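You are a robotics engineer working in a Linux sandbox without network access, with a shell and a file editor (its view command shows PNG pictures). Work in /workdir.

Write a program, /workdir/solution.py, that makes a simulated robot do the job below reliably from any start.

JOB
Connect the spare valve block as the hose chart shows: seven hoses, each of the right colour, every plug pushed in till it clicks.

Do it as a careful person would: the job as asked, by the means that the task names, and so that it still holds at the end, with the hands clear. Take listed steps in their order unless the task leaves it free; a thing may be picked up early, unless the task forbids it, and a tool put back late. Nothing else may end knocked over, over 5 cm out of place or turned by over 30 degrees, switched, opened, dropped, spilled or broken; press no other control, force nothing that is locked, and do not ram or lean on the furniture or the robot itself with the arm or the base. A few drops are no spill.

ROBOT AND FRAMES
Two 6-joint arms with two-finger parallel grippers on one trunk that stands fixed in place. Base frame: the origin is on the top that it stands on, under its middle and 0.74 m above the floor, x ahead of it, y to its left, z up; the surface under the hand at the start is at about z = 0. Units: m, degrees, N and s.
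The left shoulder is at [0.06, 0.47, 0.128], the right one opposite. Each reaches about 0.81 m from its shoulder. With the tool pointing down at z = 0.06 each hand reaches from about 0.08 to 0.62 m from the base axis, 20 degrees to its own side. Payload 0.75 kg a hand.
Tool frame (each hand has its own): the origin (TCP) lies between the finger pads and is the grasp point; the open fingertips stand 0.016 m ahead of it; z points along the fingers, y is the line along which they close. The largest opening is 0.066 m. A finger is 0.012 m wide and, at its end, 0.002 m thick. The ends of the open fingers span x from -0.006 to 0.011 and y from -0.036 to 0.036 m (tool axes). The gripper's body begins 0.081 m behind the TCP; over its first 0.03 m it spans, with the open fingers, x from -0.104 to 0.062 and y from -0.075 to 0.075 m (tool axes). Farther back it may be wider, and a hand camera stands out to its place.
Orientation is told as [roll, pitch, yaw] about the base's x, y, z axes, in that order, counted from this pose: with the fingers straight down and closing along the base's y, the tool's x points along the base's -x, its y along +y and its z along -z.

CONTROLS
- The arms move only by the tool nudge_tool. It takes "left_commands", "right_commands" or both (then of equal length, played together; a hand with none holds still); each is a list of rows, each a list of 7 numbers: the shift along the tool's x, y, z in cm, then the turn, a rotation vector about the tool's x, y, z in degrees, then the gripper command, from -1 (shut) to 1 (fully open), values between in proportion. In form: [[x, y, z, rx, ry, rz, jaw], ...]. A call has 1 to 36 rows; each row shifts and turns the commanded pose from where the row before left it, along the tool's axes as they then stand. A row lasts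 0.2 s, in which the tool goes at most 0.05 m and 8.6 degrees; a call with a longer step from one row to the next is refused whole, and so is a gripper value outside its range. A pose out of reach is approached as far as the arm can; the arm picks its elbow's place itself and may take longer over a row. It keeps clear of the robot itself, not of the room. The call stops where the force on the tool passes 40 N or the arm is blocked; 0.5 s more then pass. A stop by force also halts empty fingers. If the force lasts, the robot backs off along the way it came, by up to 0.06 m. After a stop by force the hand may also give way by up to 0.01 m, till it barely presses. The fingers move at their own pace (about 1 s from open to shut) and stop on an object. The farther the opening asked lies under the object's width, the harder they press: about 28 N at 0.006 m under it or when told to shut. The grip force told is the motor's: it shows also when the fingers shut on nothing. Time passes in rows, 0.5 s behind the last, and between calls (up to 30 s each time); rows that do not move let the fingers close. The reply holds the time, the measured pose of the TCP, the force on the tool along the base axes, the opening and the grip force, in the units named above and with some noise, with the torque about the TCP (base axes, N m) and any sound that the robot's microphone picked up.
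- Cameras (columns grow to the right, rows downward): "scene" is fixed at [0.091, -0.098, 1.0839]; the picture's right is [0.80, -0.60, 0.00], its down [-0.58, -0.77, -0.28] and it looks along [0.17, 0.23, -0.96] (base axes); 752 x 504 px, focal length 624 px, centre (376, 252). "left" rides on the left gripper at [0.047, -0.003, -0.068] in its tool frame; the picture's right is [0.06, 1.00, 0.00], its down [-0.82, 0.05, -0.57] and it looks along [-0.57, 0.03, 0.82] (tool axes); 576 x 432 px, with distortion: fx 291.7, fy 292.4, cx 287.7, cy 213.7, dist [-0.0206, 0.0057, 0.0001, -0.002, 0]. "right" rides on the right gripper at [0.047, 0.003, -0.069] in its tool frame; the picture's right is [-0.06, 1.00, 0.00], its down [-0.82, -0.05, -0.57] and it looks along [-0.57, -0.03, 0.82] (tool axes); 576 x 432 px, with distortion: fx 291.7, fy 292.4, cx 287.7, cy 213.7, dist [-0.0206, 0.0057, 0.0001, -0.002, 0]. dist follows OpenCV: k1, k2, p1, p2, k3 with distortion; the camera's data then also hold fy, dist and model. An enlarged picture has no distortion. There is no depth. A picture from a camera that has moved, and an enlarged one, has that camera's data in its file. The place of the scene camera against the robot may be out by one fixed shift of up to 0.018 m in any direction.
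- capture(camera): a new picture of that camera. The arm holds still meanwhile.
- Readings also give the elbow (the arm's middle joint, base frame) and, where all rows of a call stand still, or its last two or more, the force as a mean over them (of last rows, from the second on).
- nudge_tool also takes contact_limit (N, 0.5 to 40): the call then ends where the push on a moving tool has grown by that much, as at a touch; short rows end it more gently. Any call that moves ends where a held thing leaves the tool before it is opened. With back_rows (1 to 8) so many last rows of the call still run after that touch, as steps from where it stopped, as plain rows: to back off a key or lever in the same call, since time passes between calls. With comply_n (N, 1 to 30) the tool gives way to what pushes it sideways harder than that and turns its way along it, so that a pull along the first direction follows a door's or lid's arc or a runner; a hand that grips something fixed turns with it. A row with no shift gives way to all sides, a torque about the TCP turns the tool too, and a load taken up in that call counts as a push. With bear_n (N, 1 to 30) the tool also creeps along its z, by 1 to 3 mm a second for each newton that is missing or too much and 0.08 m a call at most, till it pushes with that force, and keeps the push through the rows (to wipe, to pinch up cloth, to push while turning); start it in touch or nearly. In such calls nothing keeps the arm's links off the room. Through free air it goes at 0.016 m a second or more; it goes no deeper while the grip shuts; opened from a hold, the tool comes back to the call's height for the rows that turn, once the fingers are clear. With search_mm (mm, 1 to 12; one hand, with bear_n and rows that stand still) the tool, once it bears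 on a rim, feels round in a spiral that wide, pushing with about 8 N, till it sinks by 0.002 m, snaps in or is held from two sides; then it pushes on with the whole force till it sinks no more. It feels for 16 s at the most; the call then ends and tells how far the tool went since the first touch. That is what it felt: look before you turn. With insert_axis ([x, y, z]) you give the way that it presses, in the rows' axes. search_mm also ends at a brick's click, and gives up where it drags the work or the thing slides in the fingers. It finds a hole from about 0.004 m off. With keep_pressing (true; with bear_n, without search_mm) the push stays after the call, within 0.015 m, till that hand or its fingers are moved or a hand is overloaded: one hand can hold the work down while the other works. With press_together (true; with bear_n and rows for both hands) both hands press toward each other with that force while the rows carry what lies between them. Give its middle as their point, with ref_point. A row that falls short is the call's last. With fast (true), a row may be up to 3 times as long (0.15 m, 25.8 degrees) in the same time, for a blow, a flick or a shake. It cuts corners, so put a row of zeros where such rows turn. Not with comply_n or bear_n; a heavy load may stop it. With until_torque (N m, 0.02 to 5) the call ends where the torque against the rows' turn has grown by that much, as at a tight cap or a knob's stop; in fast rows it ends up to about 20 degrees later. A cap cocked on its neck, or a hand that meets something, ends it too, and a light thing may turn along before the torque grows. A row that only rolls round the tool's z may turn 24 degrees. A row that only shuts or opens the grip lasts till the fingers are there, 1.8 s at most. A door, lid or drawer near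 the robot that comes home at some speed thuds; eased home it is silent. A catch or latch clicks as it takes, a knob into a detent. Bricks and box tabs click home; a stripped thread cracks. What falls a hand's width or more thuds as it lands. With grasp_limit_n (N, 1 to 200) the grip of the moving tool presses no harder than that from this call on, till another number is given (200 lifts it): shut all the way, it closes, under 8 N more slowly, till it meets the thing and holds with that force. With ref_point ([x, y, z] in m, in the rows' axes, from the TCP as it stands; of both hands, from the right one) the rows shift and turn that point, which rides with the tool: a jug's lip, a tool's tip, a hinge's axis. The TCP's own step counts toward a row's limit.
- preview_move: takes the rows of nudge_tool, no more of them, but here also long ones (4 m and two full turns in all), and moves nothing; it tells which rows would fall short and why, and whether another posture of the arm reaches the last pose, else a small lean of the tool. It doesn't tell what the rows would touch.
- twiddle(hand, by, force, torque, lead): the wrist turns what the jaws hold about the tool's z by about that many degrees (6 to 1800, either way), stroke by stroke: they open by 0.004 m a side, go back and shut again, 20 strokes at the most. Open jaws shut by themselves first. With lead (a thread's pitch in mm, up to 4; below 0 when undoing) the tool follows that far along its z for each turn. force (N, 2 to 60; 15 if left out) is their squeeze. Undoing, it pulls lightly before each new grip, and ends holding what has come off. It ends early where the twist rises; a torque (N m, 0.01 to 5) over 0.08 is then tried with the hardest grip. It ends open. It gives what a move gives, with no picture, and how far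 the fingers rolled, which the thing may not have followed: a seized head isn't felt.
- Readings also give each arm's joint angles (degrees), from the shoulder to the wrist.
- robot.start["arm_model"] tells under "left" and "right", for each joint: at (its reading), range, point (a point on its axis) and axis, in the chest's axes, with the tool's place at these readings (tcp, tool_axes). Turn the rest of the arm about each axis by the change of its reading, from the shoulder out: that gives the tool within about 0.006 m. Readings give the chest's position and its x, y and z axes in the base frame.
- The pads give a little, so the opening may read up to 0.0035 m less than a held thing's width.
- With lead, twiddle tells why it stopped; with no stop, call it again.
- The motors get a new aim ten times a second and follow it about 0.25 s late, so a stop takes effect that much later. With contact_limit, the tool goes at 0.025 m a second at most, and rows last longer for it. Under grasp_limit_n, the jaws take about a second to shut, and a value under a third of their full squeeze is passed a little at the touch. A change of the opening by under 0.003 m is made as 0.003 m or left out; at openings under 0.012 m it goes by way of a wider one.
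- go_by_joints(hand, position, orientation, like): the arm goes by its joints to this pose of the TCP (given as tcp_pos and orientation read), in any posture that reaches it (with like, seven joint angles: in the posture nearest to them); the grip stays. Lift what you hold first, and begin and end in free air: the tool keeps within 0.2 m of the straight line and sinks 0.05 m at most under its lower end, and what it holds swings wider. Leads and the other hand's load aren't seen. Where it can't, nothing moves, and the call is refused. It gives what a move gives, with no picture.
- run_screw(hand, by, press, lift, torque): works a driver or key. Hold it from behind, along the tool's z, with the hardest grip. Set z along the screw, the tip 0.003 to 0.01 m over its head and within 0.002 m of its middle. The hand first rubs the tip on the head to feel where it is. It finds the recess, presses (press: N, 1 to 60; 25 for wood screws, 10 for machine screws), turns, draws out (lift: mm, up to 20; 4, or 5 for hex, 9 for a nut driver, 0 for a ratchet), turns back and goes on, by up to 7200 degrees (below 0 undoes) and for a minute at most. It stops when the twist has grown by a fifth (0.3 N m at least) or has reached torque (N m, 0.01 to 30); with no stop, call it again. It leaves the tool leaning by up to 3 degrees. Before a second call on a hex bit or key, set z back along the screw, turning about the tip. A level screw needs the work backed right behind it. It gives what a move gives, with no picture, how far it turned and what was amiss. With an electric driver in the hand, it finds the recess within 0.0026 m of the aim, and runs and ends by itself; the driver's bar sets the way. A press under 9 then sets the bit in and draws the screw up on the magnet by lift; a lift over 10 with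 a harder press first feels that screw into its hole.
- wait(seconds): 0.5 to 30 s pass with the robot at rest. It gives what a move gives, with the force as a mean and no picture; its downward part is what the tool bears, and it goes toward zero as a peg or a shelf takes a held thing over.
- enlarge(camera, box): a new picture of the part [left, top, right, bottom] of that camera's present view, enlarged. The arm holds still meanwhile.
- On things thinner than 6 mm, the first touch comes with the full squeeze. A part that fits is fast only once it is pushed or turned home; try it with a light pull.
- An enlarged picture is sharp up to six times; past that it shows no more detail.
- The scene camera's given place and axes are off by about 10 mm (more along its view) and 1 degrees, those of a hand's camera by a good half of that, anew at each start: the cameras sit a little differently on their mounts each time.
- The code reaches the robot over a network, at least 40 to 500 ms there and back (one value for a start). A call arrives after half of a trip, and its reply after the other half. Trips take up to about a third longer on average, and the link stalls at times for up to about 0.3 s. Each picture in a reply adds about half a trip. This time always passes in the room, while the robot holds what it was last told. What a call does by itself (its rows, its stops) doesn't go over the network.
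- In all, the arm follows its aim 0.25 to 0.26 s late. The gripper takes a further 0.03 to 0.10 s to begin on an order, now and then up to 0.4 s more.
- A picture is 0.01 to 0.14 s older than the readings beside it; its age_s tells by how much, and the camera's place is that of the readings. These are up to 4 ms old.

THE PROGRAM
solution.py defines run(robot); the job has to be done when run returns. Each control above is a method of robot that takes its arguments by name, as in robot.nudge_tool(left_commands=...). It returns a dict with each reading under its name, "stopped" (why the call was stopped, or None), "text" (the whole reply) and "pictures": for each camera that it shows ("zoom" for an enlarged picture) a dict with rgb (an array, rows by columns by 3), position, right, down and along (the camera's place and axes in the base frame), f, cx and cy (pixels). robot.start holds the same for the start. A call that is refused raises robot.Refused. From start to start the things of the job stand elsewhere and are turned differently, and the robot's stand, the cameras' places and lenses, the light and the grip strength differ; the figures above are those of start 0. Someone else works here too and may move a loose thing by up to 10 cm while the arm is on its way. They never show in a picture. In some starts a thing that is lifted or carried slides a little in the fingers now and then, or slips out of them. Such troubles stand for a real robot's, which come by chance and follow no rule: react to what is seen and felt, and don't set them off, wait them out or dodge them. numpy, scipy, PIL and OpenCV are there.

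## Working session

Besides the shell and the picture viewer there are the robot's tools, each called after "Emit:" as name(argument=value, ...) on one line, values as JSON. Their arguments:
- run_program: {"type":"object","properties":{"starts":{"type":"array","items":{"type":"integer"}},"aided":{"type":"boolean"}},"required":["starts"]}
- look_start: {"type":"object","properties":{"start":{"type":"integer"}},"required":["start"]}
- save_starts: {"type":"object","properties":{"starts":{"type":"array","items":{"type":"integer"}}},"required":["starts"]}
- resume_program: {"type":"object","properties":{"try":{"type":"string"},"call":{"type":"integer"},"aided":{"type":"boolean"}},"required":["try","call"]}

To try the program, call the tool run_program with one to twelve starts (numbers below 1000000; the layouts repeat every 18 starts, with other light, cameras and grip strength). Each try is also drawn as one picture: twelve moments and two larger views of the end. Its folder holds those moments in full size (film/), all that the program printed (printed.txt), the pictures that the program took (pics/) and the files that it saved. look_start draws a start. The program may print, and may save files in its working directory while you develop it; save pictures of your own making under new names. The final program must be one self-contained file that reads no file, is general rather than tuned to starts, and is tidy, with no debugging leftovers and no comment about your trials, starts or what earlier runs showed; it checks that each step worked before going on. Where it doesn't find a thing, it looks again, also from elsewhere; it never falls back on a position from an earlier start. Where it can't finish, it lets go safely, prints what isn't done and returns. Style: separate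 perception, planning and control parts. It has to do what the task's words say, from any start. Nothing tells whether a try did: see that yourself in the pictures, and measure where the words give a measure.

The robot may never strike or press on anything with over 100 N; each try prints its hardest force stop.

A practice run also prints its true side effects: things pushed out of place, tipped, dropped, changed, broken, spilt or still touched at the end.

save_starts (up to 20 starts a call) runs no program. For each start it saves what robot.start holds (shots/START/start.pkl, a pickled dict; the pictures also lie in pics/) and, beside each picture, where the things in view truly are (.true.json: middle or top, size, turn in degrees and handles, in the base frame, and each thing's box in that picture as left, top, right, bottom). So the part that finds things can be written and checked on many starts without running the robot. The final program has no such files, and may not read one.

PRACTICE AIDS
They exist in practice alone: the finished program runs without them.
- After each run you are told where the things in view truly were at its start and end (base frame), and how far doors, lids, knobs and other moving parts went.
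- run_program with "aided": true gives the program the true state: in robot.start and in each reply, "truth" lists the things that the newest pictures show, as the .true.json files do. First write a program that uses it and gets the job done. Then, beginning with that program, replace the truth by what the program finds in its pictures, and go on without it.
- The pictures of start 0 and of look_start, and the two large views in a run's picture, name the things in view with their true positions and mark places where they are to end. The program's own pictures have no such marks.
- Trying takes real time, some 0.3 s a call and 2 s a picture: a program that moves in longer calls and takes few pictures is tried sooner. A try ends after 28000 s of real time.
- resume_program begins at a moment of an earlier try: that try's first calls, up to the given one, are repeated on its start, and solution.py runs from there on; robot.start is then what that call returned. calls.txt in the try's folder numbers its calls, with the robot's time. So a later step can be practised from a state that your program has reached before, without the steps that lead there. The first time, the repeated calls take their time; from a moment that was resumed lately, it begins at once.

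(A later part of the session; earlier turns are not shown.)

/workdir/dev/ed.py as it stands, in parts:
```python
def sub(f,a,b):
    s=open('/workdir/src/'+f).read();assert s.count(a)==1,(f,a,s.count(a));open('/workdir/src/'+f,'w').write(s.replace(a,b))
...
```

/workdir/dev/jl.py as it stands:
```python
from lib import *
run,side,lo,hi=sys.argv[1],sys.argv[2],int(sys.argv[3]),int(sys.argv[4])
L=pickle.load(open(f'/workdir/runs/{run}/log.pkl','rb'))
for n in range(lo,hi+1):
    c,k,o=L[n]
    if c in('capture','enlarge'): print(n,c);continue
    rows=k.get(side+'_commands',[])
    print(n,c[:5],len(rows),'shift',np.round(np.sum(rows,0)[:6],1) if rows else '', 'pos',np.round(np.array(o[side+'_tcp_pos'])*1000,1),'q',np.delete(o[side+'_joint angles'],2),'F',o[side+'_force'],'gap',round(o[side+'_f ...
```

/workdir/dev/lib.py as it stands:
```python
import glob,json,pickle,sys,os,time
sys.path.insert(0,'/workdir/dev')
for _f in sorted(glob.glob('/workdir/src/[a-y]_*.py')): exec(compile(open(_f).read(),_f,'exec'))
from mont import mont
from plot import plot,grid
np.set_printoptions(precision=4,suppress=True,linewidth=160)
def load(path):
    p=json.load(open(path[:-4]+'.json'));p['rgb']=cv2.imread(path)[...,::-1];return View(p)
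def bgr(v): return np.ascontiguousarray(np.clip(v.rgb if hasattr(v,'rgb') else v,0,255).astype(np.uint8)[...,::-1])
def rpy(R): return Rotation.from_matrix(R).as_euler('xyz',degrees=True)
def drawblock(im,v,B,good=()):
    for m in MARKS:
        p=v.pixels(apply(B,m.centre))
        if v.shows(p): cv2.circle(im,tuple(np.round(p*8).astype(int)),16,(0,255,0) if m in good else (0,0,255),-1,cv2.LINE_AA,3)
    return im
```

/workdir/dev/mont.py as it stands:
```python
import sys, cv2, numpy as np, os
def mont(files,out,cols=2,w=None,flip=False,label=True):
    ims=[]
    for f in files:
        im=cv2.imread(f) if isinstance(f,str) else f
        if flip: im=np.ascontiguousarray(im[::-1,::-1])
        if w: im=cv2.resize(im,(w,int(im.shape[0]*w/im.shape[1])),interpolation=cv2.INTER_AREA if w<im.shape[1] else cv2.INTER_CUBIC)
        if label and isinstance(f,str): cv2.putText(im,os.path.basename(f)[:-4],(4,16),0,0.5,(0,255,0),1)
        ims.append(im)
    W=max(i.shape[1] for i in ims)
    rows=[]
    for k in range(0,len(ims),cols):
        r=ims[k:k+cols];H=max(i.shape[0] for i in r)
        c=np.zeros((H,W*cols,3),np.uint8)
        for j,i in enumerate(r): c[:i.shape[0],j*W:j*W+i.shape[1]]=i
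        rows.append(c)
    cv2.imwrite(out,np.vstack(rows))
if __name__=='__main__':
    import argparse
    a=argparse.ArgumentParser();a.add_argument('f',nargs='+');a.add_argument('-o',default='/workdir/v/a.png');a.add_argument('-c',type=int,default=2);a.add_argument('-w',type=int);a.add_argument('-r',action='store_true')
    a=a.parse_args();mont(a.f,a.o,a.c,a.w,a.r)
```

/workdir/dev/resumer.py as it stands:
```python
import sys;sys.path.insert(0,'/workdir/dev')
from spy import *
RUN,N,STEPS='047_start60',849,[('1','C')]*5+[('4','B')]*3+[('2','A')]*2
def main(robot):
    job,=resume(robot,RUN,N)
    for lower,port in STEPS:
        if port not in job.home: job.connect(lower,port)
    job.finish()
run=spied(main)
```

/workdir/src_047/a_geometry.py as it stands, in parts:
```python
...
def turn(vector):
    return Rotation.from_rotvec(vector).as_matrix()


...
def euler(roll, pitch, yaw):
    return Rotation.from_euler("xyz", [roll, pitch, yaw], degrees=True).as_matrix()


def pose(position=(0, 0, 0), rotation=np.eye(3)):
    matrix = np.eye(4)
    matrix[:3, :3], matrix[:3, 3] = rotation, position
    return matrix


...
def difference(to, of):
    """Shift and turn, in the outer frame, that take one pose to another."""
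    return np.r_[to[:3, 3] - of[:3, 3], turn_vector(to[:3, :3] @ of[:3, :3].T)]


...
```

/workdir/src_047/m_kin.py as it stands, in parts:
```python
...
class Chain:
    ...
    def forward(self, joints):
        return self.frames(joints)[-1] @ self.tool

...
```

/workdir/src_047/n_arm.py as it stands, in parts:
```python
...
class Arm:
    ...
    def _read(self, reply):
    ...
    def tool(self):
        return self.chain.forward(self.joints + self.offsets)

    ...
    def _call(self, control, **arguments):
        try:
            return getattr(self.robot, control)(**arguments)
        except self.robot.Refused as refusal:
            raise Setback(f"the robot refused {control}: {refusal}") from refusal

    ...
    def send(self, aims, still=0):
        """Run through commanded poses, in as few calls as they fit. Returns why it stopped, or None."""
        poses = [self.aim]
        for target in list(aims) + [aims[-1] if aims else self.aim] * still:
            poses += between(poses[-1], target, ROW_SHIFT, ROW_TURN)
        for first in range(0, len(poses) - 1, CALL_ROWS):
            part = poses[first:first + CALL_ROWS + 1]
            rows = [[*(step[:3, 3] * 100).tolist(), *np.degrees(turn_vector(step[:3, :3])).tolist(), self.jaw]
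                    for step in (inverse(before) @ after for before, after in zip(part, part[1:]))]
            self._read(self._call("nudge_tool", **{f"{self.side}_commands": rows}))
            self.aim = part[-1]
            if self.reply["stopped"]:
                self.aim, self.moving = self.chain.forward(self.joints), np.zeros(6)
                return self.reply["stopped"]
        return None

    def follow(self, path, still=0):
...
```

```bash
cd /workdir/dev; cat > aimtrack.py <<'EOF'
from lib import *
def track(run,side):
    L=pickle.load(open(f'/workdir/runs/{run}/log.pkl','rb'))
    rd=lambda o:pose(o[side+'_tcp_pos'],euler(*o[side+'_orientation'])@TOOL_DOWN)
    aim=rd(L[0][2]);out=[]
    for n,(c,k,o) in enumerate(L):
        if c!='nudge_tool' or side+'_commands' not in k: continue
        rows=np.array(k[side+'_commands'])
        for r in rows: aim=aim@pose(r[:3]/100,turn(np.radians(r[3:6])))
        if o['stopped']: aim=rd(o)
        out.append((n,len(rows),aim.copy(),rd(o),o))
    return out
if __name__=='__main__':
    run,side,lo,hi=sys.argv[1],sys.argv[2],int(sys.argv[3]),int(sys.argv[4])
    for n,m,aim,at,o in track(run,side):
        if lo<=n<=hi: print(n,m,'at',(at[:3,3]*1000).round(1),'at-aim',(difference(at,aim)[:3]*1000).round(1),np.degrees(difference(at,aim)[3:]).round(1),'F',o[side+'_force'],o[side+'_finger_gap'],(o['stopped'] or '')[:70],[l[:100] for l in o['text'].split('\n') if not l.startswith(('left','right','time_s','chest','truth','force stops'))])
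EOF
python aimtrack.py 047_start60 left 836 875
```

```text
836 5 at [101.2 125.9  46.6] at-aim [ 0.2 -3.7  3.8] [-0.6 -0.8 -0.3] F [0.1, 0.1, 5.8] 0.027  ['stops so far: 5, the hardest at 40 N']
837 2 at [101.4 125.6  39.3] at-aim [ 0.9 -5.1  4. ] [-0.9 -0.9 -0.6] F [1.7, -4.4, 7.4] 0.027  ['stops so far: 5, the hardest at 40 N']
838 2 at [101.4 126.5  34.3] at-aim [ 1.  -4.2  4. ] [-0.8 -0.8 -0.6] F [0.2, -3.6, 6.0] 0.027  ['stops so far: 5, the hardest at 40 N']
839 2 at [101.8 125.5  26.5] at-aim [ 1.4 -5.3  4.2] [-0.9 -0.8 -0.6] F [0.9, -3.3, 6.4] 0.027  ['stops so far: 5, the hardest at 40 N']
840 2 at [102.  125.4  23. ] at-aim [ 1.6 -5.4  4.2] [-0.9 -0.7 -0.5] F [2.0, -4.0, 9.5] 0.027  ['stops so far: 5, the hardest at 40 N']
841 2 at [102.2 125.5  23. ] at-aim [ 1.9 -4.8 -3.4] [-0.2 -0.6 -0.3] F [4.3, -15.6, 0.1] 0.0267  ['stops so far: 5, the hardest at 40 N']
842 1 at [102.1 126.3  23.3] at-aim [ 1.8 -4.  -3.1] [-0.1 -0.6 -0.3] F [1.7, -7.9, -0.3] 0.0145  ['stops so far: 5, the hardest at 40 N']
843 1 at [102.  126.4  23.3] at-aim [ 1.7 -3.9 -3.1] [-0.1 -0.6 -0.3] F [2.0, -8.2, -0.6] 0.0145  ['stops so far: 5, the hardest at 40 N']
844 7 at [163.1 100.8 103.7] at-aim [-3.4 -2.3 -8.6] [ 1.2  0.1 -1.2] F [7.2, -16.3, -0.7] 0.0145  ['stops so far: 5, the hardest at 40 N']
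845 1 at [164.2 101.  104.3] at-aim [-2.3 -2.1 -8. ] [ 0.8 -0.1 -0.6] F [7.5, -15.1, -0.3] 0.0295  ['stops so far: 5, the hardest at 40 N']
846 1 at [164.7 101.6 104.6] at-aim [-1.8 -1.5 -7.7] [ 0.7 -0.  -0.7] F [4.8, -10.1, -2.5] 0.0  ['stops so far: 5, the hardest at 40 N']
847 2 at [164.3 100.3 103.8] at-aim [-0.4 -1.4 -0.7] [-0.2 -0.6 -0.3] F [-1.1, 4.1, -2.4] 0.0  ['stops so far: 5, the hardest at 40 N']
848 1 at [164.3 100.4 103.7] at-aim [-0.4 -1.3 -0.8] [-0.1 -0.7 -0.4] F [3.2, -3.3, 2.6] 0.026  ['stops so far: 5, the hardest at 40 N']
849 5 at [163.1 101.2 167.8] at-aim [ -1.1  -0.3 -13.5] [ 1.1  0.5 -0.2] F [0.3, 0.4, -9.4] 0.026  ['stops so far: 5, the hardest at 40 N']
850 15 at [215.9  27.1 247.9] at-aim [-1.7  0.4  1.3] [-0.4 -0.5 -0.4] F [-8.3, 23.0, -13.6] 0.066  ['stops so far: 5, the hardest at 40 N']
852 7 at [220.  123.5 245.4] at-aim [ 0.4 -5.9 -9.1] [ 1.1  0.  -0.3] F [8.3, -17.1, 8.9] 0.066  ['stops so far: 5, the hardest at 40 N']
854 8 at [270.5 230.1 246.3] at-aim [ 1.6 -5.7 -5.9] [ 0.4  0.4 -0.3] F [9.7, -12.3, 7.3] 0.066  ['stops so far: 5, the hardest at 40 N']
856 10 at [218.7  27.2 246.6] at-aim [-3.7 -1.3 -0.1] [-0.4 -0.6 -0.3] F [-8.2, 24.0, -13.7] 0.066  ['stops so far: 5, the hardest at 40 N']
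858 7 at [305.5  68.6 247.9] at-aim [-2.8 -1.9  1.3] [-0.4 -0.6 -0.4] F [-14.6, 20.8, -13.3] 0.066  ['stops so far: 5, the hardest at 40 N']
860 16 at [ 76.4  38.5 146.2] at-aim [ 2.9 -3.8 26.4] [-1.7 -0.8  0.6] F [4.5, -1.0, 10.6] 0.066  ['stops so far: 5, the hardest at 40 N']
863 7 at [83.9 38.2 81.9] at-aim [ 0.4 -3.1 20.5] [-0.8 -1.2 -0.4] F [-2.1, 3.2, 3.2] 0.027  ['stops so far: 5, the hardest at 40 N']
865 7 at [85.9 37.2 64.1] at-aim [-1.2 -2.7 19.8] [-0.3 -1.  -0.5] F [-2.1, 5.6, 3.1] 0.0221  ['stops so far: 5, the hardest at 40 N']
866 2 at [86.5 36.  54.7] at-aim [-0.4 -4.9 22.3] [-0.7 -1.2 -0.7] F [1.3, -3.2, 5.5] 0.0221  ['stops so far: 5, the hardest at 40 N']
867 2 at [86.5 35.7 50.1] at-aim [-0.4 -5.2 22.7] [-0.7 -1.2 -0.5] F [0.5, -2.3, 5.8] 0.0221  ['stops so far: 5, the hardest at 40 N']
868 2 at [86.5 36.1 41.8] at-aim [-0.4 -4.9 22.4] [-0.5 -1.  -0.7] F [0.0, -1.8, 5.9] 0.0221  ['stops so far: 5, the hardest at 40 N']
869 2 at [86.7 35.5 38.6] at-aim [-0.2 -5.6 22.7] [-0.7 -1.  -0.6] F [0.4, -3.4, 5.8] 0.0221  ['stops so far: 5, the hardest at 40 N']
870 2 at [86.7 35.7 38.3] at-aim [-0.2 -5.4 22.4] [-0.6 -1.  -0.7] F [1.2, -2.4, 5.5] 0.0221  ['stops so far: 5, the hardest at 40 N']
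871 2 at [85.3 37.1 42. ] at-aim [-1.4  1.3  3.7] [ 1.5 -0.4 -0.4] F [-1.6, 3.5, -6.4] 0.0221  ['stops so far: 5, the hardest at 40 N']
872 1 at [85.1 36.8 42.7] at-aim [-1.6  1.   4.4] [ 1.5 -0.3 -0.4] F [-1.0, 4.2, -6.9] 0.026  ['stops so far: 5, the hardest at 40 N']
873 5 at [ 84.3  36.8 123.1] at-aim [-1.2 -0.1  0.8] [ 1.7  0.1 -0.3] F [0.6, 0.8, -8.9] 0.026  ['stops so far: 5, the hardest at 40 N']
874 17 at [215.5  25.5 266.7] at-aim [-4.  -1.9 20.1] [-0.3 -0.3 -0.8] F [-10.5, 24.9, -15.7] 0.066  ['stops so far: 5, the hardest at 40 N']
```

```bash
cd /workdir/dev; python - <<'EOF'
from aimtrack import *
L=pickle.load(open('/workdir/runs/047_start60/log.pkl','rb'))
print(L[860][2]['text']);print([k for k in L[860][2]]);print(L[858][2]['time_s'],L[860][2]['time_s'])
T=track('047_start60','left');aim=[t for t in T if t[0]==858][0][2]
for r in np.array(L[860][1]['left_commands']):
    aim=aim@pose(r[:3]/100,turn(np.radians(r[3:6])));print((aim[:3,3]*1000).round(),rpy(aim[:3,:3]@TOOL_DOWN).round(),np.linalg.norm(r[:3]).round(2),np.linalg.norm(r[3:6]).round(1))
EOF
cat > aimscan.py <<'EOF'
from aimtrack import *
for run in sorted(os.listdir('/workdir/runs')):
    if run[:3] not in sys.argv[1:] or not os.path.exists(f'/workdir/runs/{run}/log.pkl'): continue
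    for side in ('left','right'):
        T=track(run,side)
        # picks: the creeping calls (2 rows) with open fingers near the table
        v=[(n,round(float(difference(at,aim)[2]*1000))) for n,m,aim,at,o in T if m>=7 and at[2,3]<0.075 and o[side+'_finger_gap']>0.02]
        z=np.array([x[1] for x in v])
        if len(z) and (z.max()>8 or z.min()<-6): print(run,side,v[:40])
EOF
python aimscan.py 031 032 038 039 046 047
```

```text
time_s: 1166.7
left_tcp_pos: [0.0764, 0.0385, 0.1462]
left_orientation: [-1.1, -1.5, -171.3]
left_force: [4.5, -1.0, 10.6]
left_ft_torque: [-0.09, 1.07, 0.05]
left_finger_gap: 0.066
left_grip_force: 0.1
left_joint angles: [87.1, 16.0, 0.0, 84.5, 1.6, 80.5, -84.6]
left_elbow: [0.067, 0.33, 0.4]
left hand out of reach, approached as far as the arm can: row 14 (row 14: the arm would meet the robot's body; short by 0.018 m and 0.0 degrees)
right_tcp_pos: [0.1897, -0.4167, 0.3006]
right_orientation: [2.9, 0.3, 20.9]
right_force: [1.3, -0.1, 0.2]
right_ft_torque: [0.0, 0.01, 0.02]
right_finger_gap: 0.0256
right_grip_force: 0.1
right_joint angles: [18.2, -38.7, 0.0, 109.1, 3.1, 110.1, -1.7]
right_elbow: [-0.0741, -0.5139, 0.399]
left joints allow a turn about the tool's z of: [90.0, -260.0]
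chest position: [0.0, 0.0, 0.1279]
chest axes: [[1.0, 0.0, 0.0], [0.0, 1.0, 0.0], [0.0, 0.0, 1.0]]
stops so far: 5, the hardest at 40 N
['stopped', 'text', 'time_s', 'left_tcp_pos', 'left_orientation', 'left_force', 'left_ft_torque', 'left_finger_gap', 'left_grip_force', 'left_joint angles', 'left_elbow', 'left hand out of reach, approached as far as the arm can', 'right_tcp_pos', 'right_orientation', 'right_force', 'right_ft_torque', 'right_finger_gap', 'right_grip_force', 'right_joint angles', 'right_elbow', "left joints allow a turn about the tool's z of", 'chest position', 'chest axes', 'stops so far', 'pictures']
1162.2 1166.7
[306.  67. 244.] [ -3.   1. -91.] 0.47 0.6
[282.  67. 249.] [ -2.  -1. -98.] 2.5 7.8
[261.  64. 241.] [  -2.   -1. -106.] 2.23 7.3
[240.  62. 234.] [  -2.   -1. -113.] 2.23 7.4
[219.  60. 227.] [  -2.   -1. -121.] 2.23 7.4
[198.  57. 219.] [  -2.   -1. -128.] 2.22 7.4
[177.  55. 212.] [  -2.   -2. -135.] 2.22 7.4
[156.  52. 205.] [  -2.   -2. -143.] 2.21 7.4
[136.  50. 198.] [  -2.   -2. -150.] 2.21 7.4
[115.  48. 191.] [  -1.   -2. -157.] 2.21 7.4
[ 94.  44. 170.] [  -3.   -2. -165.] 2.92 7.6
[ 73.  42. 163.] [  -3.   -2. -172.] 2.21 7.4
[ 73.  42. 142.] [  -3.   -2. -172.] 2.18 0.2
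[ 74.  42. 120.] [  -3.   -2. -172.] 2.18 0.2
[ 74.  42. 120.] [  -3.   -2. -172.] 0.0 0.0
[ 74.  42. 120.] [  -3.   -2. -172.] 0.0 0.0
046_start52 left [(130, -7)]
046_start56 right [(551, -22)]
047_start54 left [(263, 31)]
047_start60 left [(865, 20), (889, 22), (913, 23), (937, 21), (961, 22), (985, 22), (1009, 20), (1033, 20), (1057, 23), (1302, 3)]
```

```bash
cd /workdir/dev; cat > keys.py <<'EOF'
from lib import *
import collections,re
C=collections.Counter();S=collections.Counter()
for run in sorted(os.listdir('/workdir/runs')):
    if run[:3]<'028' or not os.path.exists(f'/workdir/runs/{run}/log.pkl'): continue
    L=pickle.load(open(f'/workdir/runs/{run}/log.pkl','rb'))
    for n,(c,k,o) in enumerate(L):
        for key in o:
            C[key]+=1
            if 'reach' in key: print(run,n,len(k.get('left_commands',k.get('right_commands',[]))),o[key[:key.index(' ')]+'_tcp_pos'],str(o[key])[:250],'|',(o['stopped'] or '')[:40])
        if o.get('stopped'): S[re.sub(r'[0-9.]+|left|right','#',o['stopped'])]+=1
for k,v in C.items(): print(v,k)
for k,v in S.items(): print(v,k)
EOF
python keys.py
```

```text
047_start54 261 6 [0.124, 0.3362, 0.0891] row 3 (row 3: the arm would meet the robot's body; short by 0.012 m and 5.0 degrees) | 
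047_start60 860 16 [0.0764, 0.0385, 0.1462] row 14 (row 14: the arm would meet the robot's body; short by 0.018 m and 0.0 degrees) | 
049_start60 11 16 [0.0764, 0.039, 0.1462] row 14 (row 14: the arm would meet the robot's body; short by 0.018 m and 0.0 degrees) | 
69823 stopped
69823 text
57576 time_s
57576 left_tcp_pos
57576 left_orientation
57576 left_force
57576 left_ft_torque
57576 left_finger_gap
57576 left_grip_force
57576 left_joint angles
57576 left_elbow
57576 right_tcp_pos
57576 right_orientation
57576 right_force
57576 right_ft_torque
57576 right_finger_gap
57576 right_grip_force
57576 right_joint angles
57576 right_elbow
57576 chest position
57576 chest axes
69823 pictures
78 arm_model
23810 right joints allow a turn about the tool's z of
16993 left_mean force
16993 right_mean force
33160 left joints allow a turn about the tool's z of
6044 taken
91 2.57 times; it has an f, cx and cy of its own
119 2.36 times; it has an f, cx and cy of its own
16 the left tool went since the first touch
51886 stops so far
17 stopped in row 10 (left hand)
96 2.34 times; it has an f, cx and cy of its own
79 2.33 times; it has an f, cx and cy of its own
78 2.73 times; it has an f, cx and cy of its own
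1011 heard
62 2.77 times; it has an f, cx and cy of its own
97 2.52 times; it has an f, cx and cy of its own
78 2.38 times; it has an f, cx and cy of its own
52 2.75 times; it has an f, cx and cy of its own
530 stopped in row 2 (left hand)
72 2.74 times; it has an f, cx and cy of its own
117 2.35 times; it has an f, cx and cy of its own
35 2.71 times; it has an f, cx and cy of its own
105 2.50 times; it has an f, cx and cy of its own
55 2.18 times; it has an f, cx and cy of its own
5 stopped in row 1 (left hand)
86 2.70 times; it has an f, cx and cy of its own
29 2.80 times; it has an f, cx and cy of its own
65 2.68 times; it has an f, cx and cy of its own
6 the right tool went since the first touch
5 stopped in row 10 (right hand)
6 3.06 times; it has an f, cx and cy of its own
377 stopped in row 2 (right hand)
21 3.07 times; it has an f, cx and cy of its own
57 2.64 times; it has an f, cx and cy of its own
64 2.55 times; it has an f, cx and cy of its own
5 stopped in row 1 (right hand)
21 3.05 times; it has an f, cx and cy of its own
18 3.03 times; it has an f, cx and cy of its own
45 2.81 times; it has an f, cx and cy of its own
57 2.66 times; it has an f, cx and cy of its own
31 2.84 times; it has an f, cx and cy of its own
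57 2.67 times; it has an f, cx and cy of its own
21 2.83 times; it has an f, cx and cy of its own
12 3.08 times; it has an f, cx and cy of its own
24 2.86 times; it has an f, cx and cy of its own
88 2.69 times; it has an f, cx and cy of its own
70 2.56 times; it has an f, cx and cy of its own
80 2.37 times; it has an f, cx and cy of its own
45 2.78 times; it has an f, cx and cy of its own
84 2.59 times; it has an f, cx and cy of its own
46 2.30 times; it has an f, cx and cy of its own
64 2.32 times; it has an f, cx and cy of its own
85 2.43 times; it has an f, cx and cy of its own
106 2.39 times; it has an f, cx and cy of its own
66 2.40 times; it has an f, cx and cy of its own
91 2.53 times; it has an f, cx and cy of its own
89 2.58 times; it has an f, cx and cy of its own
108 2.49 times; it has an f, cx and cy of its own
11 stopped in row 5 (left hand)
63 2.42 times; it has an f, cx and cy of its own
57 2.31 times; it has an f, cx and cy of its own
40 2.29 times; it has an f, cx and cy of its own
97 2.46 times; it has an f, cx and cy of its own
63 2.60 times; it has an f, cx and cy of its own
105 2.44 times; it has an f, cx and cy of its own
38 stopped in row 3 (left hand)
41 2.72 times; it has an f, cx and cy of its own
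91 2.41 times; it has an f, cx and cy of its own
57 2.62 times; it has an f, cx and cy of its own
73 2.61 times; it has an f, cx and cy of its own
72 2.54 times; it has an f, cx and cy of its own
41 2.85 times; it has an f, cx and cy of its own
46 2.63 times; it has an f, cx and cy of its own
13 2.87 times; it has an f, cx and cy of its own
35 2.82 times; it has an f, cx and cy of its own
4 stopped in row 6 (left hand)
113 2.51 times; it has an f, cx and cy of its own
58 2.15 times; it has an f, cx and cy of its own
14 2.12 times; it has an f, cx and cy of its own
60 2.16 times; it has an f, cx and cy of its own
11 2.98 times; it has an f, cx and cy of its own
41 2.76 times; it has an f, cx and cy of its own
9 3.02 times; it has an f, cx and cy of its own
25 2.79 times; it has an f, cx and cy of its own
7 3.00 times; it has an f, cx and cy of its own
47 2.14 times; it has an f, cx and cy of its own
77 2.48 times; it has an f, cx and cy of its own
11 2.11 times; it has an f, cx and cy of its own
65 2.28 times; it has an f, cx and cy of its own
61 2.27 times; it has an f, cx and cy of its own
54 2.65 times; it has an f, cx and cy of its own
70 2.47 times; it has an f, cx and cy of its own
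12 stopped in row 3 (right hand)
84 2.45 times; it has an f, cx and cy of its own
57 3.36 times; it has an f, cx and cy of its own
75 3.38 times; it has an f, cx and cy of its own
34 3.40 times; it has an f, cx and cy of its own
47 3.42 times; it has an f, cx and cy of its own
43 3.34 times; it has an f, cx and cy of its own
44 3.32 times; it has an f, cx and cy of its own
1 3.33 times; it has an f, cx and cy of its own
38 3.30 times; it has an f, cx and cy of its own
12 3.45 times; it has an f, cx and cy of its own
31 3.28 times; it has an f, cx and cy of its own
26 3.26 times; it has an f, cx and cy of its own
52 2.25 times; it has an f, cx and cy of its own
6 stopped in row 5 (right hand)
30 3.24 times; it has an f, cx and cy of its own
26 2.17 times; it has an f, cx and cy of its own
50 2.19 times; it has an f, cx and cy of its own
8 3.31 times; it has an f, cx and cy of its own
35 3.21 times; it has an f, cx and cy of its own
34 3.17 times; it has an f, cx and cy of its own
36 3.19 times; it has an f, cx and cy of its own
6 3.39 times; it has an f, cx and cy of its own
38 3.44 times; it has an f, cx and cy of its own
22 3.47 times; it has an f, cx and cy of its own
20 3.55 times; it has an f, cx and cy of its own
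17 3.48 times; it has an f, cx and cy of its own
33 3.51 times; it has an f, cx and cy of its own
27 3.46 times; it has an f, cx and cy of its own
2 stopped in row 7 (left hand)
6 3.50 times; it has an f, cx and cy of its own
30 2.26 times; it has an f, cx and cy of its own
2 stopped in row 7 (right hand)
20 3.49 times; it has an f, cx and cy of its own
4 3.11 times; it has an f, cx and cy of its own
13 2.10 times; it has an f, cx and cy of its own
22 2.09 times; it has an f, cx and cy of its own
16 2.05 times; it has an f, cx and cy of its own
23 3.15 times; it has an f, cx and cy of its own
2 3.13 times; it has an f, cx and cy of its own
13 2.06 times; it has an f, cx and cy of its own
20 3.12 times; it has an f, cx and cy of its own
25 2.03 times; it has an f, cx and cy of its own
24 3.53 times; it has an f, cx and cy of its own
21 2.92 times; it has an f, cx and cy of its own
19 2.94 times; it has an f, cx and cy of its own
22 2.89 times; it has an f, cx and cy of its own
7 3.57 times; it has an f, cx and cy of its own
19 2.97 times; it has an f, cx and cy of its own
19 2.13 times; it has an f, cx and cy of its own
2 stopped in row 6 (right hand)
22 2.91 times; it has an f, cx and cy of its own
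19 3.60 times; it has an f, cx and cy of its own
13 3.10 times; it has an f, cx and cy of its own
4 2.01 times; it has an f, cx and cy of its own
32 2.20 times; it has an f, cx and cy of its own
12 2.02 times; it has an f, cx and cy of its own
35 2.23 times; it has an f, cx and cy of its own
7 3.09 times; it has an f, cx and cy of its own
9 2.04 times; it has an f, cx and cy of its own
79 2.24 times; it has an f, cx and cy of its own
8 2.90 times; it has an f, cx and cy of its own
22 2.88 times; it has an f, cx and cy of its own
2 3.37 times; it has an f, cx and cy of its own
6 3.67 times; it has an f, cx and cy of its own
14 3.58 times; it has an f, cx and cy of its own
15 3.14 times; it has an f, cx and cy of its own
2 2.00 times; it has an f, cx and cy of its own
28 2.22 times; it has an f, cx and cy of its own
8 3.62 times; it has an f, cx and cy of its own
5 2.96 times; it has an f, cx and cy of its own
3 2.99 times; it has an f, cx and cy of its own
5 3.64 times; it has an f, cx and cy of its own
9 3.29 times; it has an f, cx and cy of its own
12 3.22 times; it has an f, cx and cy of its own
11 3.27 times; it has an f, cx and cy of its own
27 2.21 times; it has an f, cx and cy of its own
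16 3.23 times; it has an f, cx and cy of its own
17 3.25 times; it has an f, cx and cy of its own
5 2.07 times; it has an f, cx and cy of its own
4 3.56 times; it has an f, cx and cy of its own
3 3.66 times; it has an f, cx and cy of its own
3 2.08 times; it has an f, cx and cy of its own
4 3.16 times; it has an f, cx and cy of its own
734 head pan, tilt
4 3.69 times; it has an f, cx and cy of its own
1 3.72 times; it has an f, cx and cy of its own
4 3.01 times; it has an f, cx and cy of its own
27 2.95 times; it has an f, cx and cy of its own
1 3.20 times; it has an f, cx and cy of its own
1 3.18 times; it has an f, cx and cy of its own
11 1.95 times; it has an f, cx and cy of its own
6 1.94 times; it has an f, cx and cy of its own
11 1.96 times; it has an f, cx and cy of its own
1 stopped (left hand)
2 stopped (right hand)
1 3.43 times; it has an f, cx and cy of its own
4 3.41 times; it has an f, cx and cy of its own
4 2.93 times; it has an f, cx and cy of its own
1 1.97 times; it has an f, cx and cy of its own
3 left hand out of reach, approached as far as the arm can
1 stopped in row 4 (left hand)
3 3.65 times; it has an f, cx and cy of its own
3 3.63 times; it has an f, cx and cy of its own
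3 3.68 times; it has an f, cx and cy of its own
1 3.73 times; it has an f, cx and cy of its own
1 3.77 times; it has an f, cx and cy of its own
3 3.76 times; it has an f, cx and cy of its own
1 3.78 times; it has an f, cx and cy of its own
3 3.71 times; it has an f, cx and cy of its own
2 3.74 times; it has an f, cx and cy of its own
1 3.52 times; it has an f, cx and cy of its own
3 3.59 times; it has an f, cx and cy of its own
1 3.61 times; it has an f, cx and cy of its own
1 4.32 times; it has an f, cx and cy of its own
934 stopped in row # (# hand): the force on the tool passed its limit at # N (the readings are from after the stop); the commanded pose is now the measured one
4 stopped in row # (# hand): it sank and bears again, or is held from two sides; the commanded pose is now the measured one
77 stopped in row # (# hand): the held thing # the tool; the commanded pose is now the measured one
2 stopped in row # (# hand): the arm was blocked (hand on something outside); the commanded pose is now the measured one
2 stopped (# hand): the force on the tool passed its limit at # N (the readings are from after the stop); the commanded pose is now the measured one
1 stopped (# hand): the held thing # the tool; the commanded pose is now the measured one
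```

```bash
cd /workdir/dev; cat > /tmp/e2.py <<'EOF'
import sys;sys.path.insert(0,'/workdir/dev')
from ed import *
sub('n_arm.py','''            self.aim = part[-1]
            if self.reply["stopped"]:
                self.aim, self.moving = self.chain.forward(self.joints), np.zeros(6)
                return self.reply["stopped"]
        return None
''','''            self.aim, stopped = part[-1], self.reply["stopped"]
            if not stopped and "out of reach" in self.reply["text"]:
                stopped = "the arm fell short of a pose"
                self.reset_command()
            if stopped:
                self.aim, self.moving = self.chain.forward(self.joints), np.zeros(6)
                return stopped
        return None

    def reset_command(self):
        """Make the commanded pose the measured one, by a short move up and down that the joints' friction stops."""
        rows = [[*(self.tool[2, :3] * cm).tolist(), 0.0, 0.0, 0.0, self.jaw] for cm in (1.5, -1.5, 1.5)]
        self._read(self._call("nudge_tool", contact_limit=0.5, **{f"{self.side}_commands": rows}))
''')
EOF
python /tmp/e2.py; cp resumer.py ../solution.py; grep STEPS= resumer.py
```

```text
RUN,N,STEPS='047_start60',849,[('1','C')]*5+[('4','B')]*3+[('2','A')]*2
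```

Emit:
resume_program(try="047_start60", call=849)

```text
start 60: the program ran to its end; ended at 1455 s after 230 calls; force stops 4, the hardest at 40 N; side effects: none; picture: runs/050_start60/film.png
truly, at the start (base frame, m): blue air hose middle [0.322, 0.28, 0.004]; hose plug middle [0.186, 0.242, 0.007], turned -74.0 degrees; hose plug middle [0.458, 0.318, 0.007], turned -74.0 degrees; blue air hose middle [0.295, 0.184, 0.004]; hose plug middle [0.154, 0.181, 0.007], turned -89.0 degrees; hose plug middle [0.436, 0.188, 0.007], turned -88.0 degrees; blue air hose middle [0.354, 0.169, 0.004]; hose plug middle [0.214, 0.157, 0.007], turned -82.0 degrees; hose plug middle [0.495, 0.172, 0.007], turned -90.0 degrees; blue air hose middle [0.31, 0.105, 0.004]; hose plug middle [0.17, 0.093, 0.007], turned -85.0 degrees; hose plug middle [0.451, 0.116, 0.007], turned -85.0 degrees; black air hose middle [0.379, -0.212, 0.007]; hose plug middle [0.243, -0.248, 0.007], turned -75.0 degrees; hose plug middle [0.516, -0.177, 0.008], turned -76.0 degrees; black air hose middle [0.432, -0.299, 0.004]
truly, at the end (base frame, m): blue air hose middle [0.306, -0.007, 0.069]; hose plug middle [0.349, 0.037, 0.034], turned 90.0 degrees; hose plug middle [0.403, -0.031, 0.1], turned -90.0 degrees; blue air hose middle [0.305, 0.017, 0.074]; hose plug middle [0.349, 0.004, 0.034], turned 89.0 degrees; hose plug middle [0.404, 0.037, 0.1], turned -90.0 degrees; blue air hose middle [0.274, -0.067, 0.057]; hose plug middle [0.346, -0.084, 0.086], turned 115.0 degrees; hose plug middle [0.349, -0.031, 0.034], turned -90.0 degrees; blue air hose middle [0.262, -0.069, 0.046]; hose plug middle [0.349, -0.064, 0.034], turned 88.0 degrees; hose plug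 middle [0.31, -0.114, 0.033], turned -104.0 degrees; black air hose middle [0.306, -0.144, 0.065]; hose plug middle [0.403, -0.167, 0.101], turned 91.0 degrees; black air hose middle [0.304, -0.108, 0.068]; hose plug middle [0.349, -0.133, 0.034], turned 91.0 degrees
port C: the arm fell short of a pose
port B: the plug is no longer where it was seen
port B: the plug is no longer where it was seen
port B: the left arm cannot reach [ 0.25  -0.134  0.062]
port A: stopped in row 6 (left hand): the held thing left the tool; the commanded pose is now the measured one
Not done: no plug is home in port B, D.
```

```bash
cd /workdir; grep -vE "fit q|press|ring" runs/050_start60/detail.txt | cut -c1-200 | head -90; cd dev; python - <<'EOF'
from lib import *
L=pickle.load(open('/workdir/runs/050_start60/log.pkl','rb'))
for n,(c,k,o) in enumerate(L):
    if 'contact_limit' in k: print(n,L[n-1][2]['left_tcp_pos'],o['left_tcp_pos'],o['time_s']-L[n-1][2]['time_s'],o['stopped'])
EOF
```

```text
  tails {'1': (80, 36, -173), '2': (97, 86, 150), '4': (98, 10, 158)} missing ['3'] free 0
  tails {'1': (78, 35, -173), '2': (97, 86, 150), '4': (96, 11, 158)} missing ['3'] free 0
  chose blue [78.2 34.9  7. ] -173 score 0.83
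   stop: the arm fell short of a pose
!! port C: the arm fell short of a pose
== C FAILED call 864 t 1171.1
  tails {'1': (79, 36, -173), '2': (99, 85, 150), '4': (95, 12, 158)} missing ['3'] free 0
  tails {'1': (79, 36, -173), '2': (97, 86, 150), '4': (95, 12, 158)} missing ['3'] free 0
  chose blue [79.5 35.7  7. ] -173 score 0.83
  loose [82.9 36.2  7. ] [   0.    0. -172.] flat
  crowding 0.93
   creep err [ 0.1 -2.1  4. ] [-0.7  0.2  0.1] F [ 3.7 -0.7 13.7]
   tip [-22.5  -2.5 -10. ] collar [-63.6  -0.5  -5.9] clicked False
   creep err [-3.  -0.6 -0.7] [-0.1  0.6 -0.1] F [-11.   23.9  -3.8]
   tip [ 7.   0.1 -0.3] collar [-34.3  -0.6  -0.9] clicked False
   tip [ 6.5  0.2 -0.2] collar [-34.7  -2.3   1.4] clicked False
   creep err [-3.1  0.3 -2.7] [ 0.   0.8 -0.3] F [-12.4  22.7  -4.1]
   creep err [-4.  -2.  -1.1] [-0.2  0.5 -0.4] F [-15.4  24.8   1.1]
   stop: stopped in row 2 (left hand): the force on the tool passed its limit at 40 N (the readings are from after the 
   tip [ 7.9 -0.1 -0.2] collar [-33.4   0.4   1.5] clicked False
   creep err [-0.6  0.3  1.9] [-0.1 -0.1  0. ] F [-13.6  23.9  -5.1]
   creep err [-4.6 -2.5 -0.6] [-0.   0.6 -0.5] F [-17.5  25.7  -4.1]
   stop: stopped in row 3 (left hand): the force on the tool passed its limit at 40 N (the readings are from after the 
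   tip [12.9  0.2 -0.6] collar [-28.4   0.4   0.8] clicked True
== C home call 939 t 1261.6
  tails {'2': (94, 84, 158), '3': (330, -116, 22), '4': (334, -132, 22)} missing [] free 0
  tails {'2': (94, 83, 158), '4': (324, -129, 7)} missing ['3'] free 0
  chose blue [ 324.2 -128.6    7. ] 7 score 0.74
!! port B: the plug is no longer where it was seen
== B FAILED call 954 t 1285.0
  tails {'2': (95, 83, 158), '3': (333, -115, 22), '4': (335, -133, 22)} missing [] free 0
  tails {'2': (94, 84, 158), '3': (333, -115, 22), '4': (324, -130, 7)} missing [] free 0
  chose blue [ 323.5 -130.3    7. ] 7 score 0.76
!! port B: the plug is no longer where it was seen
== B FAILED call 969 t 1308.7
  tails {'2': (96, 83, 158), '4': (336, -133, 22)} missing ['3'] free 0
  tails {'2': (93, 85, 158), '3': (329, -115, 22), '4': (323, -131, 7)} missing [] free 0
  chose DRAG [ 257.7 -136.1    6. ] [-52.  30.   0.]
!! port B: the left arm cannot reach [ 0.25  -0.134  0.062]
== B FAILED call 982 t 1328.4
  tails {'2': (96, 83, 158), '3': (331, -114, 22), '4': (336, -135, 15)} missing [] free 0
  chose blue [95.9 82.6  7. ] 158 score 0.92
  loose [95.6 84.3  7. ] [  0.   0. 158.] flat
  crowding 0.00
   creep err [ 0.2  0.9 -0.5] [ 0.3 -0.1  0.2] F [-3.8 12.5  2.7]
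   stop: stopped in row 6 (left hand): the held thing left the tool; the commanded pose is now the measured one
!! port A: stopped in row 6 (left hand): the held thing left the tool; the commanded pose is now the measured one
== A FAILED call 1003 t 1357.4
  tails {'2': (92, 74, 158), '3': (329, -115, 22), '4': (334, -136, 15)} missing [] free 0
  chose blue [92.4 74.1  7. ] 158 score 0.93
  loose [94.2 74.4  7. ] [  0.   0. 158.] flat
  crowding 0.00
   creep err [ 1.1 -0.1  0.3] [ 0.1 -0.  -0.4] F [ 1.3 -4.7 -0.7]
   tip [-18.5  -3.   -8.6] collar [-59.9  -2.4  -7. ] clicked False
   creep err [-1.7 -1.3 -6.7] [ 0.1  0.7 -0.2] F [-3.1  6.7 -8.2]
   tip [ 5.9 -0.1 -0.1] collar [-35.4  -1.    3.1] clicked False
   tip [ 6.5  0.5 -0.7] collar [-34.6  -3.1   2.9] clicked False
   creep err [-1.7 -2.1 -5.8] [ 0.2  0.7 -0.4] F [-11.8  19.5  -3.5]
   creep err [-4.  -2.8 -2.3] [-0.1  0.8 -0.2] F [ 0.4 -5.7  0.2]
   stop: stopped in row 2 (left hand): the force on the tool passed its limit at 40 N (the readings are from after the 
   tip [ 8.8 -0.  -0.3] collar [-32.5   0.1   2.4] clicked False
   creep err [-0.1 -0.2  2.2] [-0.3 -0.1 -0. ] F [-11.8  18.9  -3.7]
   creep err [-2.2 -0.8 -0.1] [ 0.2 -0.1 -0.2] F [-10.9  14.6  -2.2]
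   stop: stopped in row 2 (left hand): the force on the tool passed its limit at 40 N (the readings are from after the 
   tip [13.2  0.  -0.4] collar [-28.1   0.3   1.3] clicked True
== A home call 1078 t 1451.7
!! Not done: no plug is home in port B, D.
12 [0.075, 0.0392, 0.1493] [0.0756, 0.0393, 0.1488] 1.1000000000001364 stopped in row 1 (left hand): the force on the tool changed by as much as was asked (hand on the robot's body); the commanded pose now lies on the row's line, as far along as the tool got
```

```bash
cd /workdir; ls runs/050_start60/pics | grep png | head -40 | tr '\n' ' '; cd dev; python jl.py 050_start60 left 28 52 | cut -c1-190; cat mont.py
```

```text
1003_left.png 1005_left.png 1007_left.png 1010_left.png 1012_left.png 1014_left.png 1019_left.png 1021_left.png 1023_left.png 1025_left.png 1027_left.png 1029_left.png 1034_left.png 1036_left.png 1038_left.png 1040_left.png 1042_left.png 1047_left.png 1049_left.png 1051_left.png 1052_zoom.png 1055_zoom.png 1069_left.png 1071_left.png 1073_left.png 1074_zoom.png 1076_zoom.png 1088_zoom.png 1104_zoom.png 1107_zoom.png 1125_zoom.png 1141_zoom.png 912_left.png 914_left.png 916_left.png 918_left.png 920_left.png 927_left.png 929_left.png 931_left.png 28 enlarge
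29 nudge 6 shift [  2.2   0.4   5.4  -0.2 -31.5   0.1] pos [83.6 40.1 68.6] q [  72.6   23.7   94.6   33.7   72.4 -113. ] F [-1.1, -1.7, 4.4] gap 27.0 
30 enlarge
31 nudge 5 shift [ 1.3  0.4  1.3 -0.2  0.3  0.8] pos [86.1 37.5 51.3] q [  72.4   25.9   94.7   34.1   70.7 -115.1] F [1.4, -3.1, 5.5] gap 27.0 
32 nudge 2 shift [ 0.6 -0.   0.7  0.2  0.3  0. ] pos [86.5 37.7 43.3] q [  72.4   26.9   94.8   34.1   70.1 -115.7] F [0.6, -4.5, 5.8] gap 27.0 
33 nudge 2 shift [ 0.3 -0.   0.4 -0.   0.  -0.1] pos [87.6 38.2 36.9] q [  72.3   27.4   95.2   34.1   69.4 -116.3] F [0.5, -2.0, 5.4] gap 27.0 
34 nudge 2 shift [ 0.3  0.1  0.6 -0.2 -0.3 -0.1] pos [87.4 36.5 34.6] q [  72.3   27.6   95.5   34.7   68.4 -117. ] F [3.3, -2.6, 12.7] gap 26.2 
35 nudge 2 shift [ 0.3 -0.1  0.7  0.7  0.2  0.1] pos [87.6 36.3 33.9] q [  72.2   27.6   95.6   34.9   68.2 -117.3] F [5.0, -1.1, 18.0] gap 26.2 
36 nudge 2 shift [-0.   0.   0.1  0.   0.  -0.2] pos [87.4 36.4 30.2] q [  72.2   28.1   95.7   34.9   67.9 -117.4] F [3.7, -0.7, 13.7] gap 26.6 
37 nudge 1 shift [0. 0. 0. 0. 0. 0.] pos [87.1 34.6 29.8] q [  72.3   28.1   95.7   35.3   67.5 -117.5] F [1.6, -0.3, 11.6] gap 14.7 
38 nudge 1 shift [0. 0. 0. 0. 0. 0.] pos [87.  34.6 29.8] q [  72.3   28.1   95.7   35.3   67.5 -117.5] F [2.4, 0.2, 11.7] gap 14.7 
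39 nudge 24 shift [  -9.    13.6   -9.1  -82.5    1.4 -138.1] pos [304.1 -18.9 129.3] q [ 71.6  29.6  70.3 -24.8  67.8  66.1] F [-8.1, 19.9, -3.9] gap 14.5 
40 nudge 4 shift [ -2.3   0.4   4.   -2.8  -0.6 -15.3] pos [343.4 -21.1 104. ] q [ 68.2  35.9  64.5 -25.7  68.4  78.9] F [-9.6, 21.4, -3.2] gap 14.5 
41 nudge 4 shift [-1.5 -0.1  0.8  0.1  0.1  0.3] pos [359.9 -21.3 104. ] q [ 66.6  37.5  61.8 -25.4  68.8  77. ] F [-11.1, 23.3, -3.3] gap 14.5 
42 enlarge
43 nudge 2 shift [-0.2  0.2  0.  -1.7 -5.1 -2.6] pos [365.  -21.5 109.9] q [ 67.8  37.5  62.2 -31.2  68.7  83.1] F [2.0, -3.8, 5.0] gap 14.5 
44 nudge 2 shift [-0.6 -0.1  0.2 -0.  -0.1 -0.1] pos [368.  -20.2 104.8] q [ 67.5  38.5  61.3 -31.3  69.5  82.9] F [-10.2, 22.4, -4.0] gap 14.5 
45 nudge 2 shift [-1.5 -0.4 -1.6  2.4 -0.7 -1. ] pos [372.3 -20.5 105.2] q [ 67.1  38.6  61.2 -31.2  68.7  82.4] F [1.5, -7.8, -3.4] gap 14.5 
46 nudge 2 shift [ 0.7  0.3  1.6 -1.8  0.6  0.8] pos [374.1 -20.4 108.1] q [ 66.9  38.6  60.7 -31.2  69.1  81.8] F [-8.6, 17.1, -3.6] gap 14.5 
47 nudge 2 shift [-0.2 -0.   0.1  0.   0.  -0.1] pos [376.5 -20.1 109.1] q [ 66.7  38.6  60.4 -31.1  69.1  81.6] F [-11.0, 23.9, -3.8] gap 14.5 
48 nudge 2 shift [-0.4  0.1  0.  -0.  -0.2 -0.3] pos [379.5 -19.5 110.9] q [ 66.4  38.7  60.1 -31.2  69.1  81.7] F [-11.1, 22.8, -2.6] gap 14.5 
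49 nudge 2 shift [-0.1  0.1  0.3 -0.2  0.  -0. ] pos [382.6 -18.7 109.8] q [ 66.1  38.9  59.9 -31.2  69.1  81.6] F [-10.4, 22.8, -3.4] gap 14.5 
50 nudge 2 shift [-0.2 -0.   0.   0.1 -0.1 -0. ] pos [383.3 -18.8 110. ] q [ 66.   39.   59.7 -31.1  69.1  81.3] F [-11.2, 21.9, -2.6] gap 14.5 
51 nudge 2 shift [-0.2  0.   0.1  0.  -0.1 -0. ] pos [384.1 -19.5 110. ] q [ 65.9  39.1  59.4 -30.9  69.1  81. ] F [-8.7, 13.3, 0.1] gap 14.5 
52 nudge 2 shift [-0.2  0.1  0.1 -0.1 -0.1 -0.1] pos [384.6 -19.6 110. ] q [ 65.9  39.2  59.3 -31.   69.   81.1] F [-8.0, 10.3, 1.2] gap 14.5 
import sys, cv2, numpy as np, os
def mont(files,out,cols=2,w=None,flip=False,label=True):
    ims=[]
    for f in files:
        im=cv2.imread(f) if isinstance(f,str) else f
        if flip: im=np.ascontiguousarray(im[::-1,::-1])
        if w: im=cv2.resize(im,(w,int(im.shape[0]*w/im.shape[1])),interpolation=cv2.INTER_AREA if w<im.shape[1] else cv2.INTER_CUBIC)
        if label and isinstance(f,str): cv2.putText(im,os.path.basename(f)[:-4],(4,16),0,0.5,(0,255,0),1)
        ims.append(im)
    W=max(i.shape[1] for i in ims)
    rows=[]
    for k in range(0,len(ims),cols):
        r=ims[k:k+cols];H=max(i.shape[0] for i in r)
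        c=np.zeros((H,W*cols,3),np.uint8)
        for j,i in enumerate(r): c[:i.shape[0],j*W:j*W+i.shape[1]]=i
        rows.append(c)
    cv2.imwrite(out,np.vstack(rows))
if __name__=='__main__':
    import argparse
    a=argparse.ArgumentParser();a.add_argument('f',nargs='+');a.add_argument('-o',default='/workdir/v/a.png');a.add_argument('-c',type=int,default=2);a.add_argument('-w',type=int);a.add_argument('-r',action='store_true')
    a=a.parse_args();mont(a.f,a.o,a.c,a.w,a.r)
```

```bash
cd /workdir/runs/050_start60/pics; ls | grep png | sort -n | head -24 | tr '\n' ' '; f=($(ls | grep png | sort -n)); python /workdir/dev/mont.py ${f[@]:10:4} ${f[@]:18:2} -c 3 -w 500
```

```text
912_left.png 914_left.png 916_left.png 918_left.png 920_left.png 927_left.png 929_left.png 931_left.png 933_left.png 935_left.png 937_left.png 938_zoom.png 940_zoom.png 953_zoom.png 969_zoom.png 972_zoom.png 984_zoom.png 999_zoom.png 1003_left.png 1005_left.png 1007_left.png 1010_left.png 1012_left.png 1014_left.png 
```

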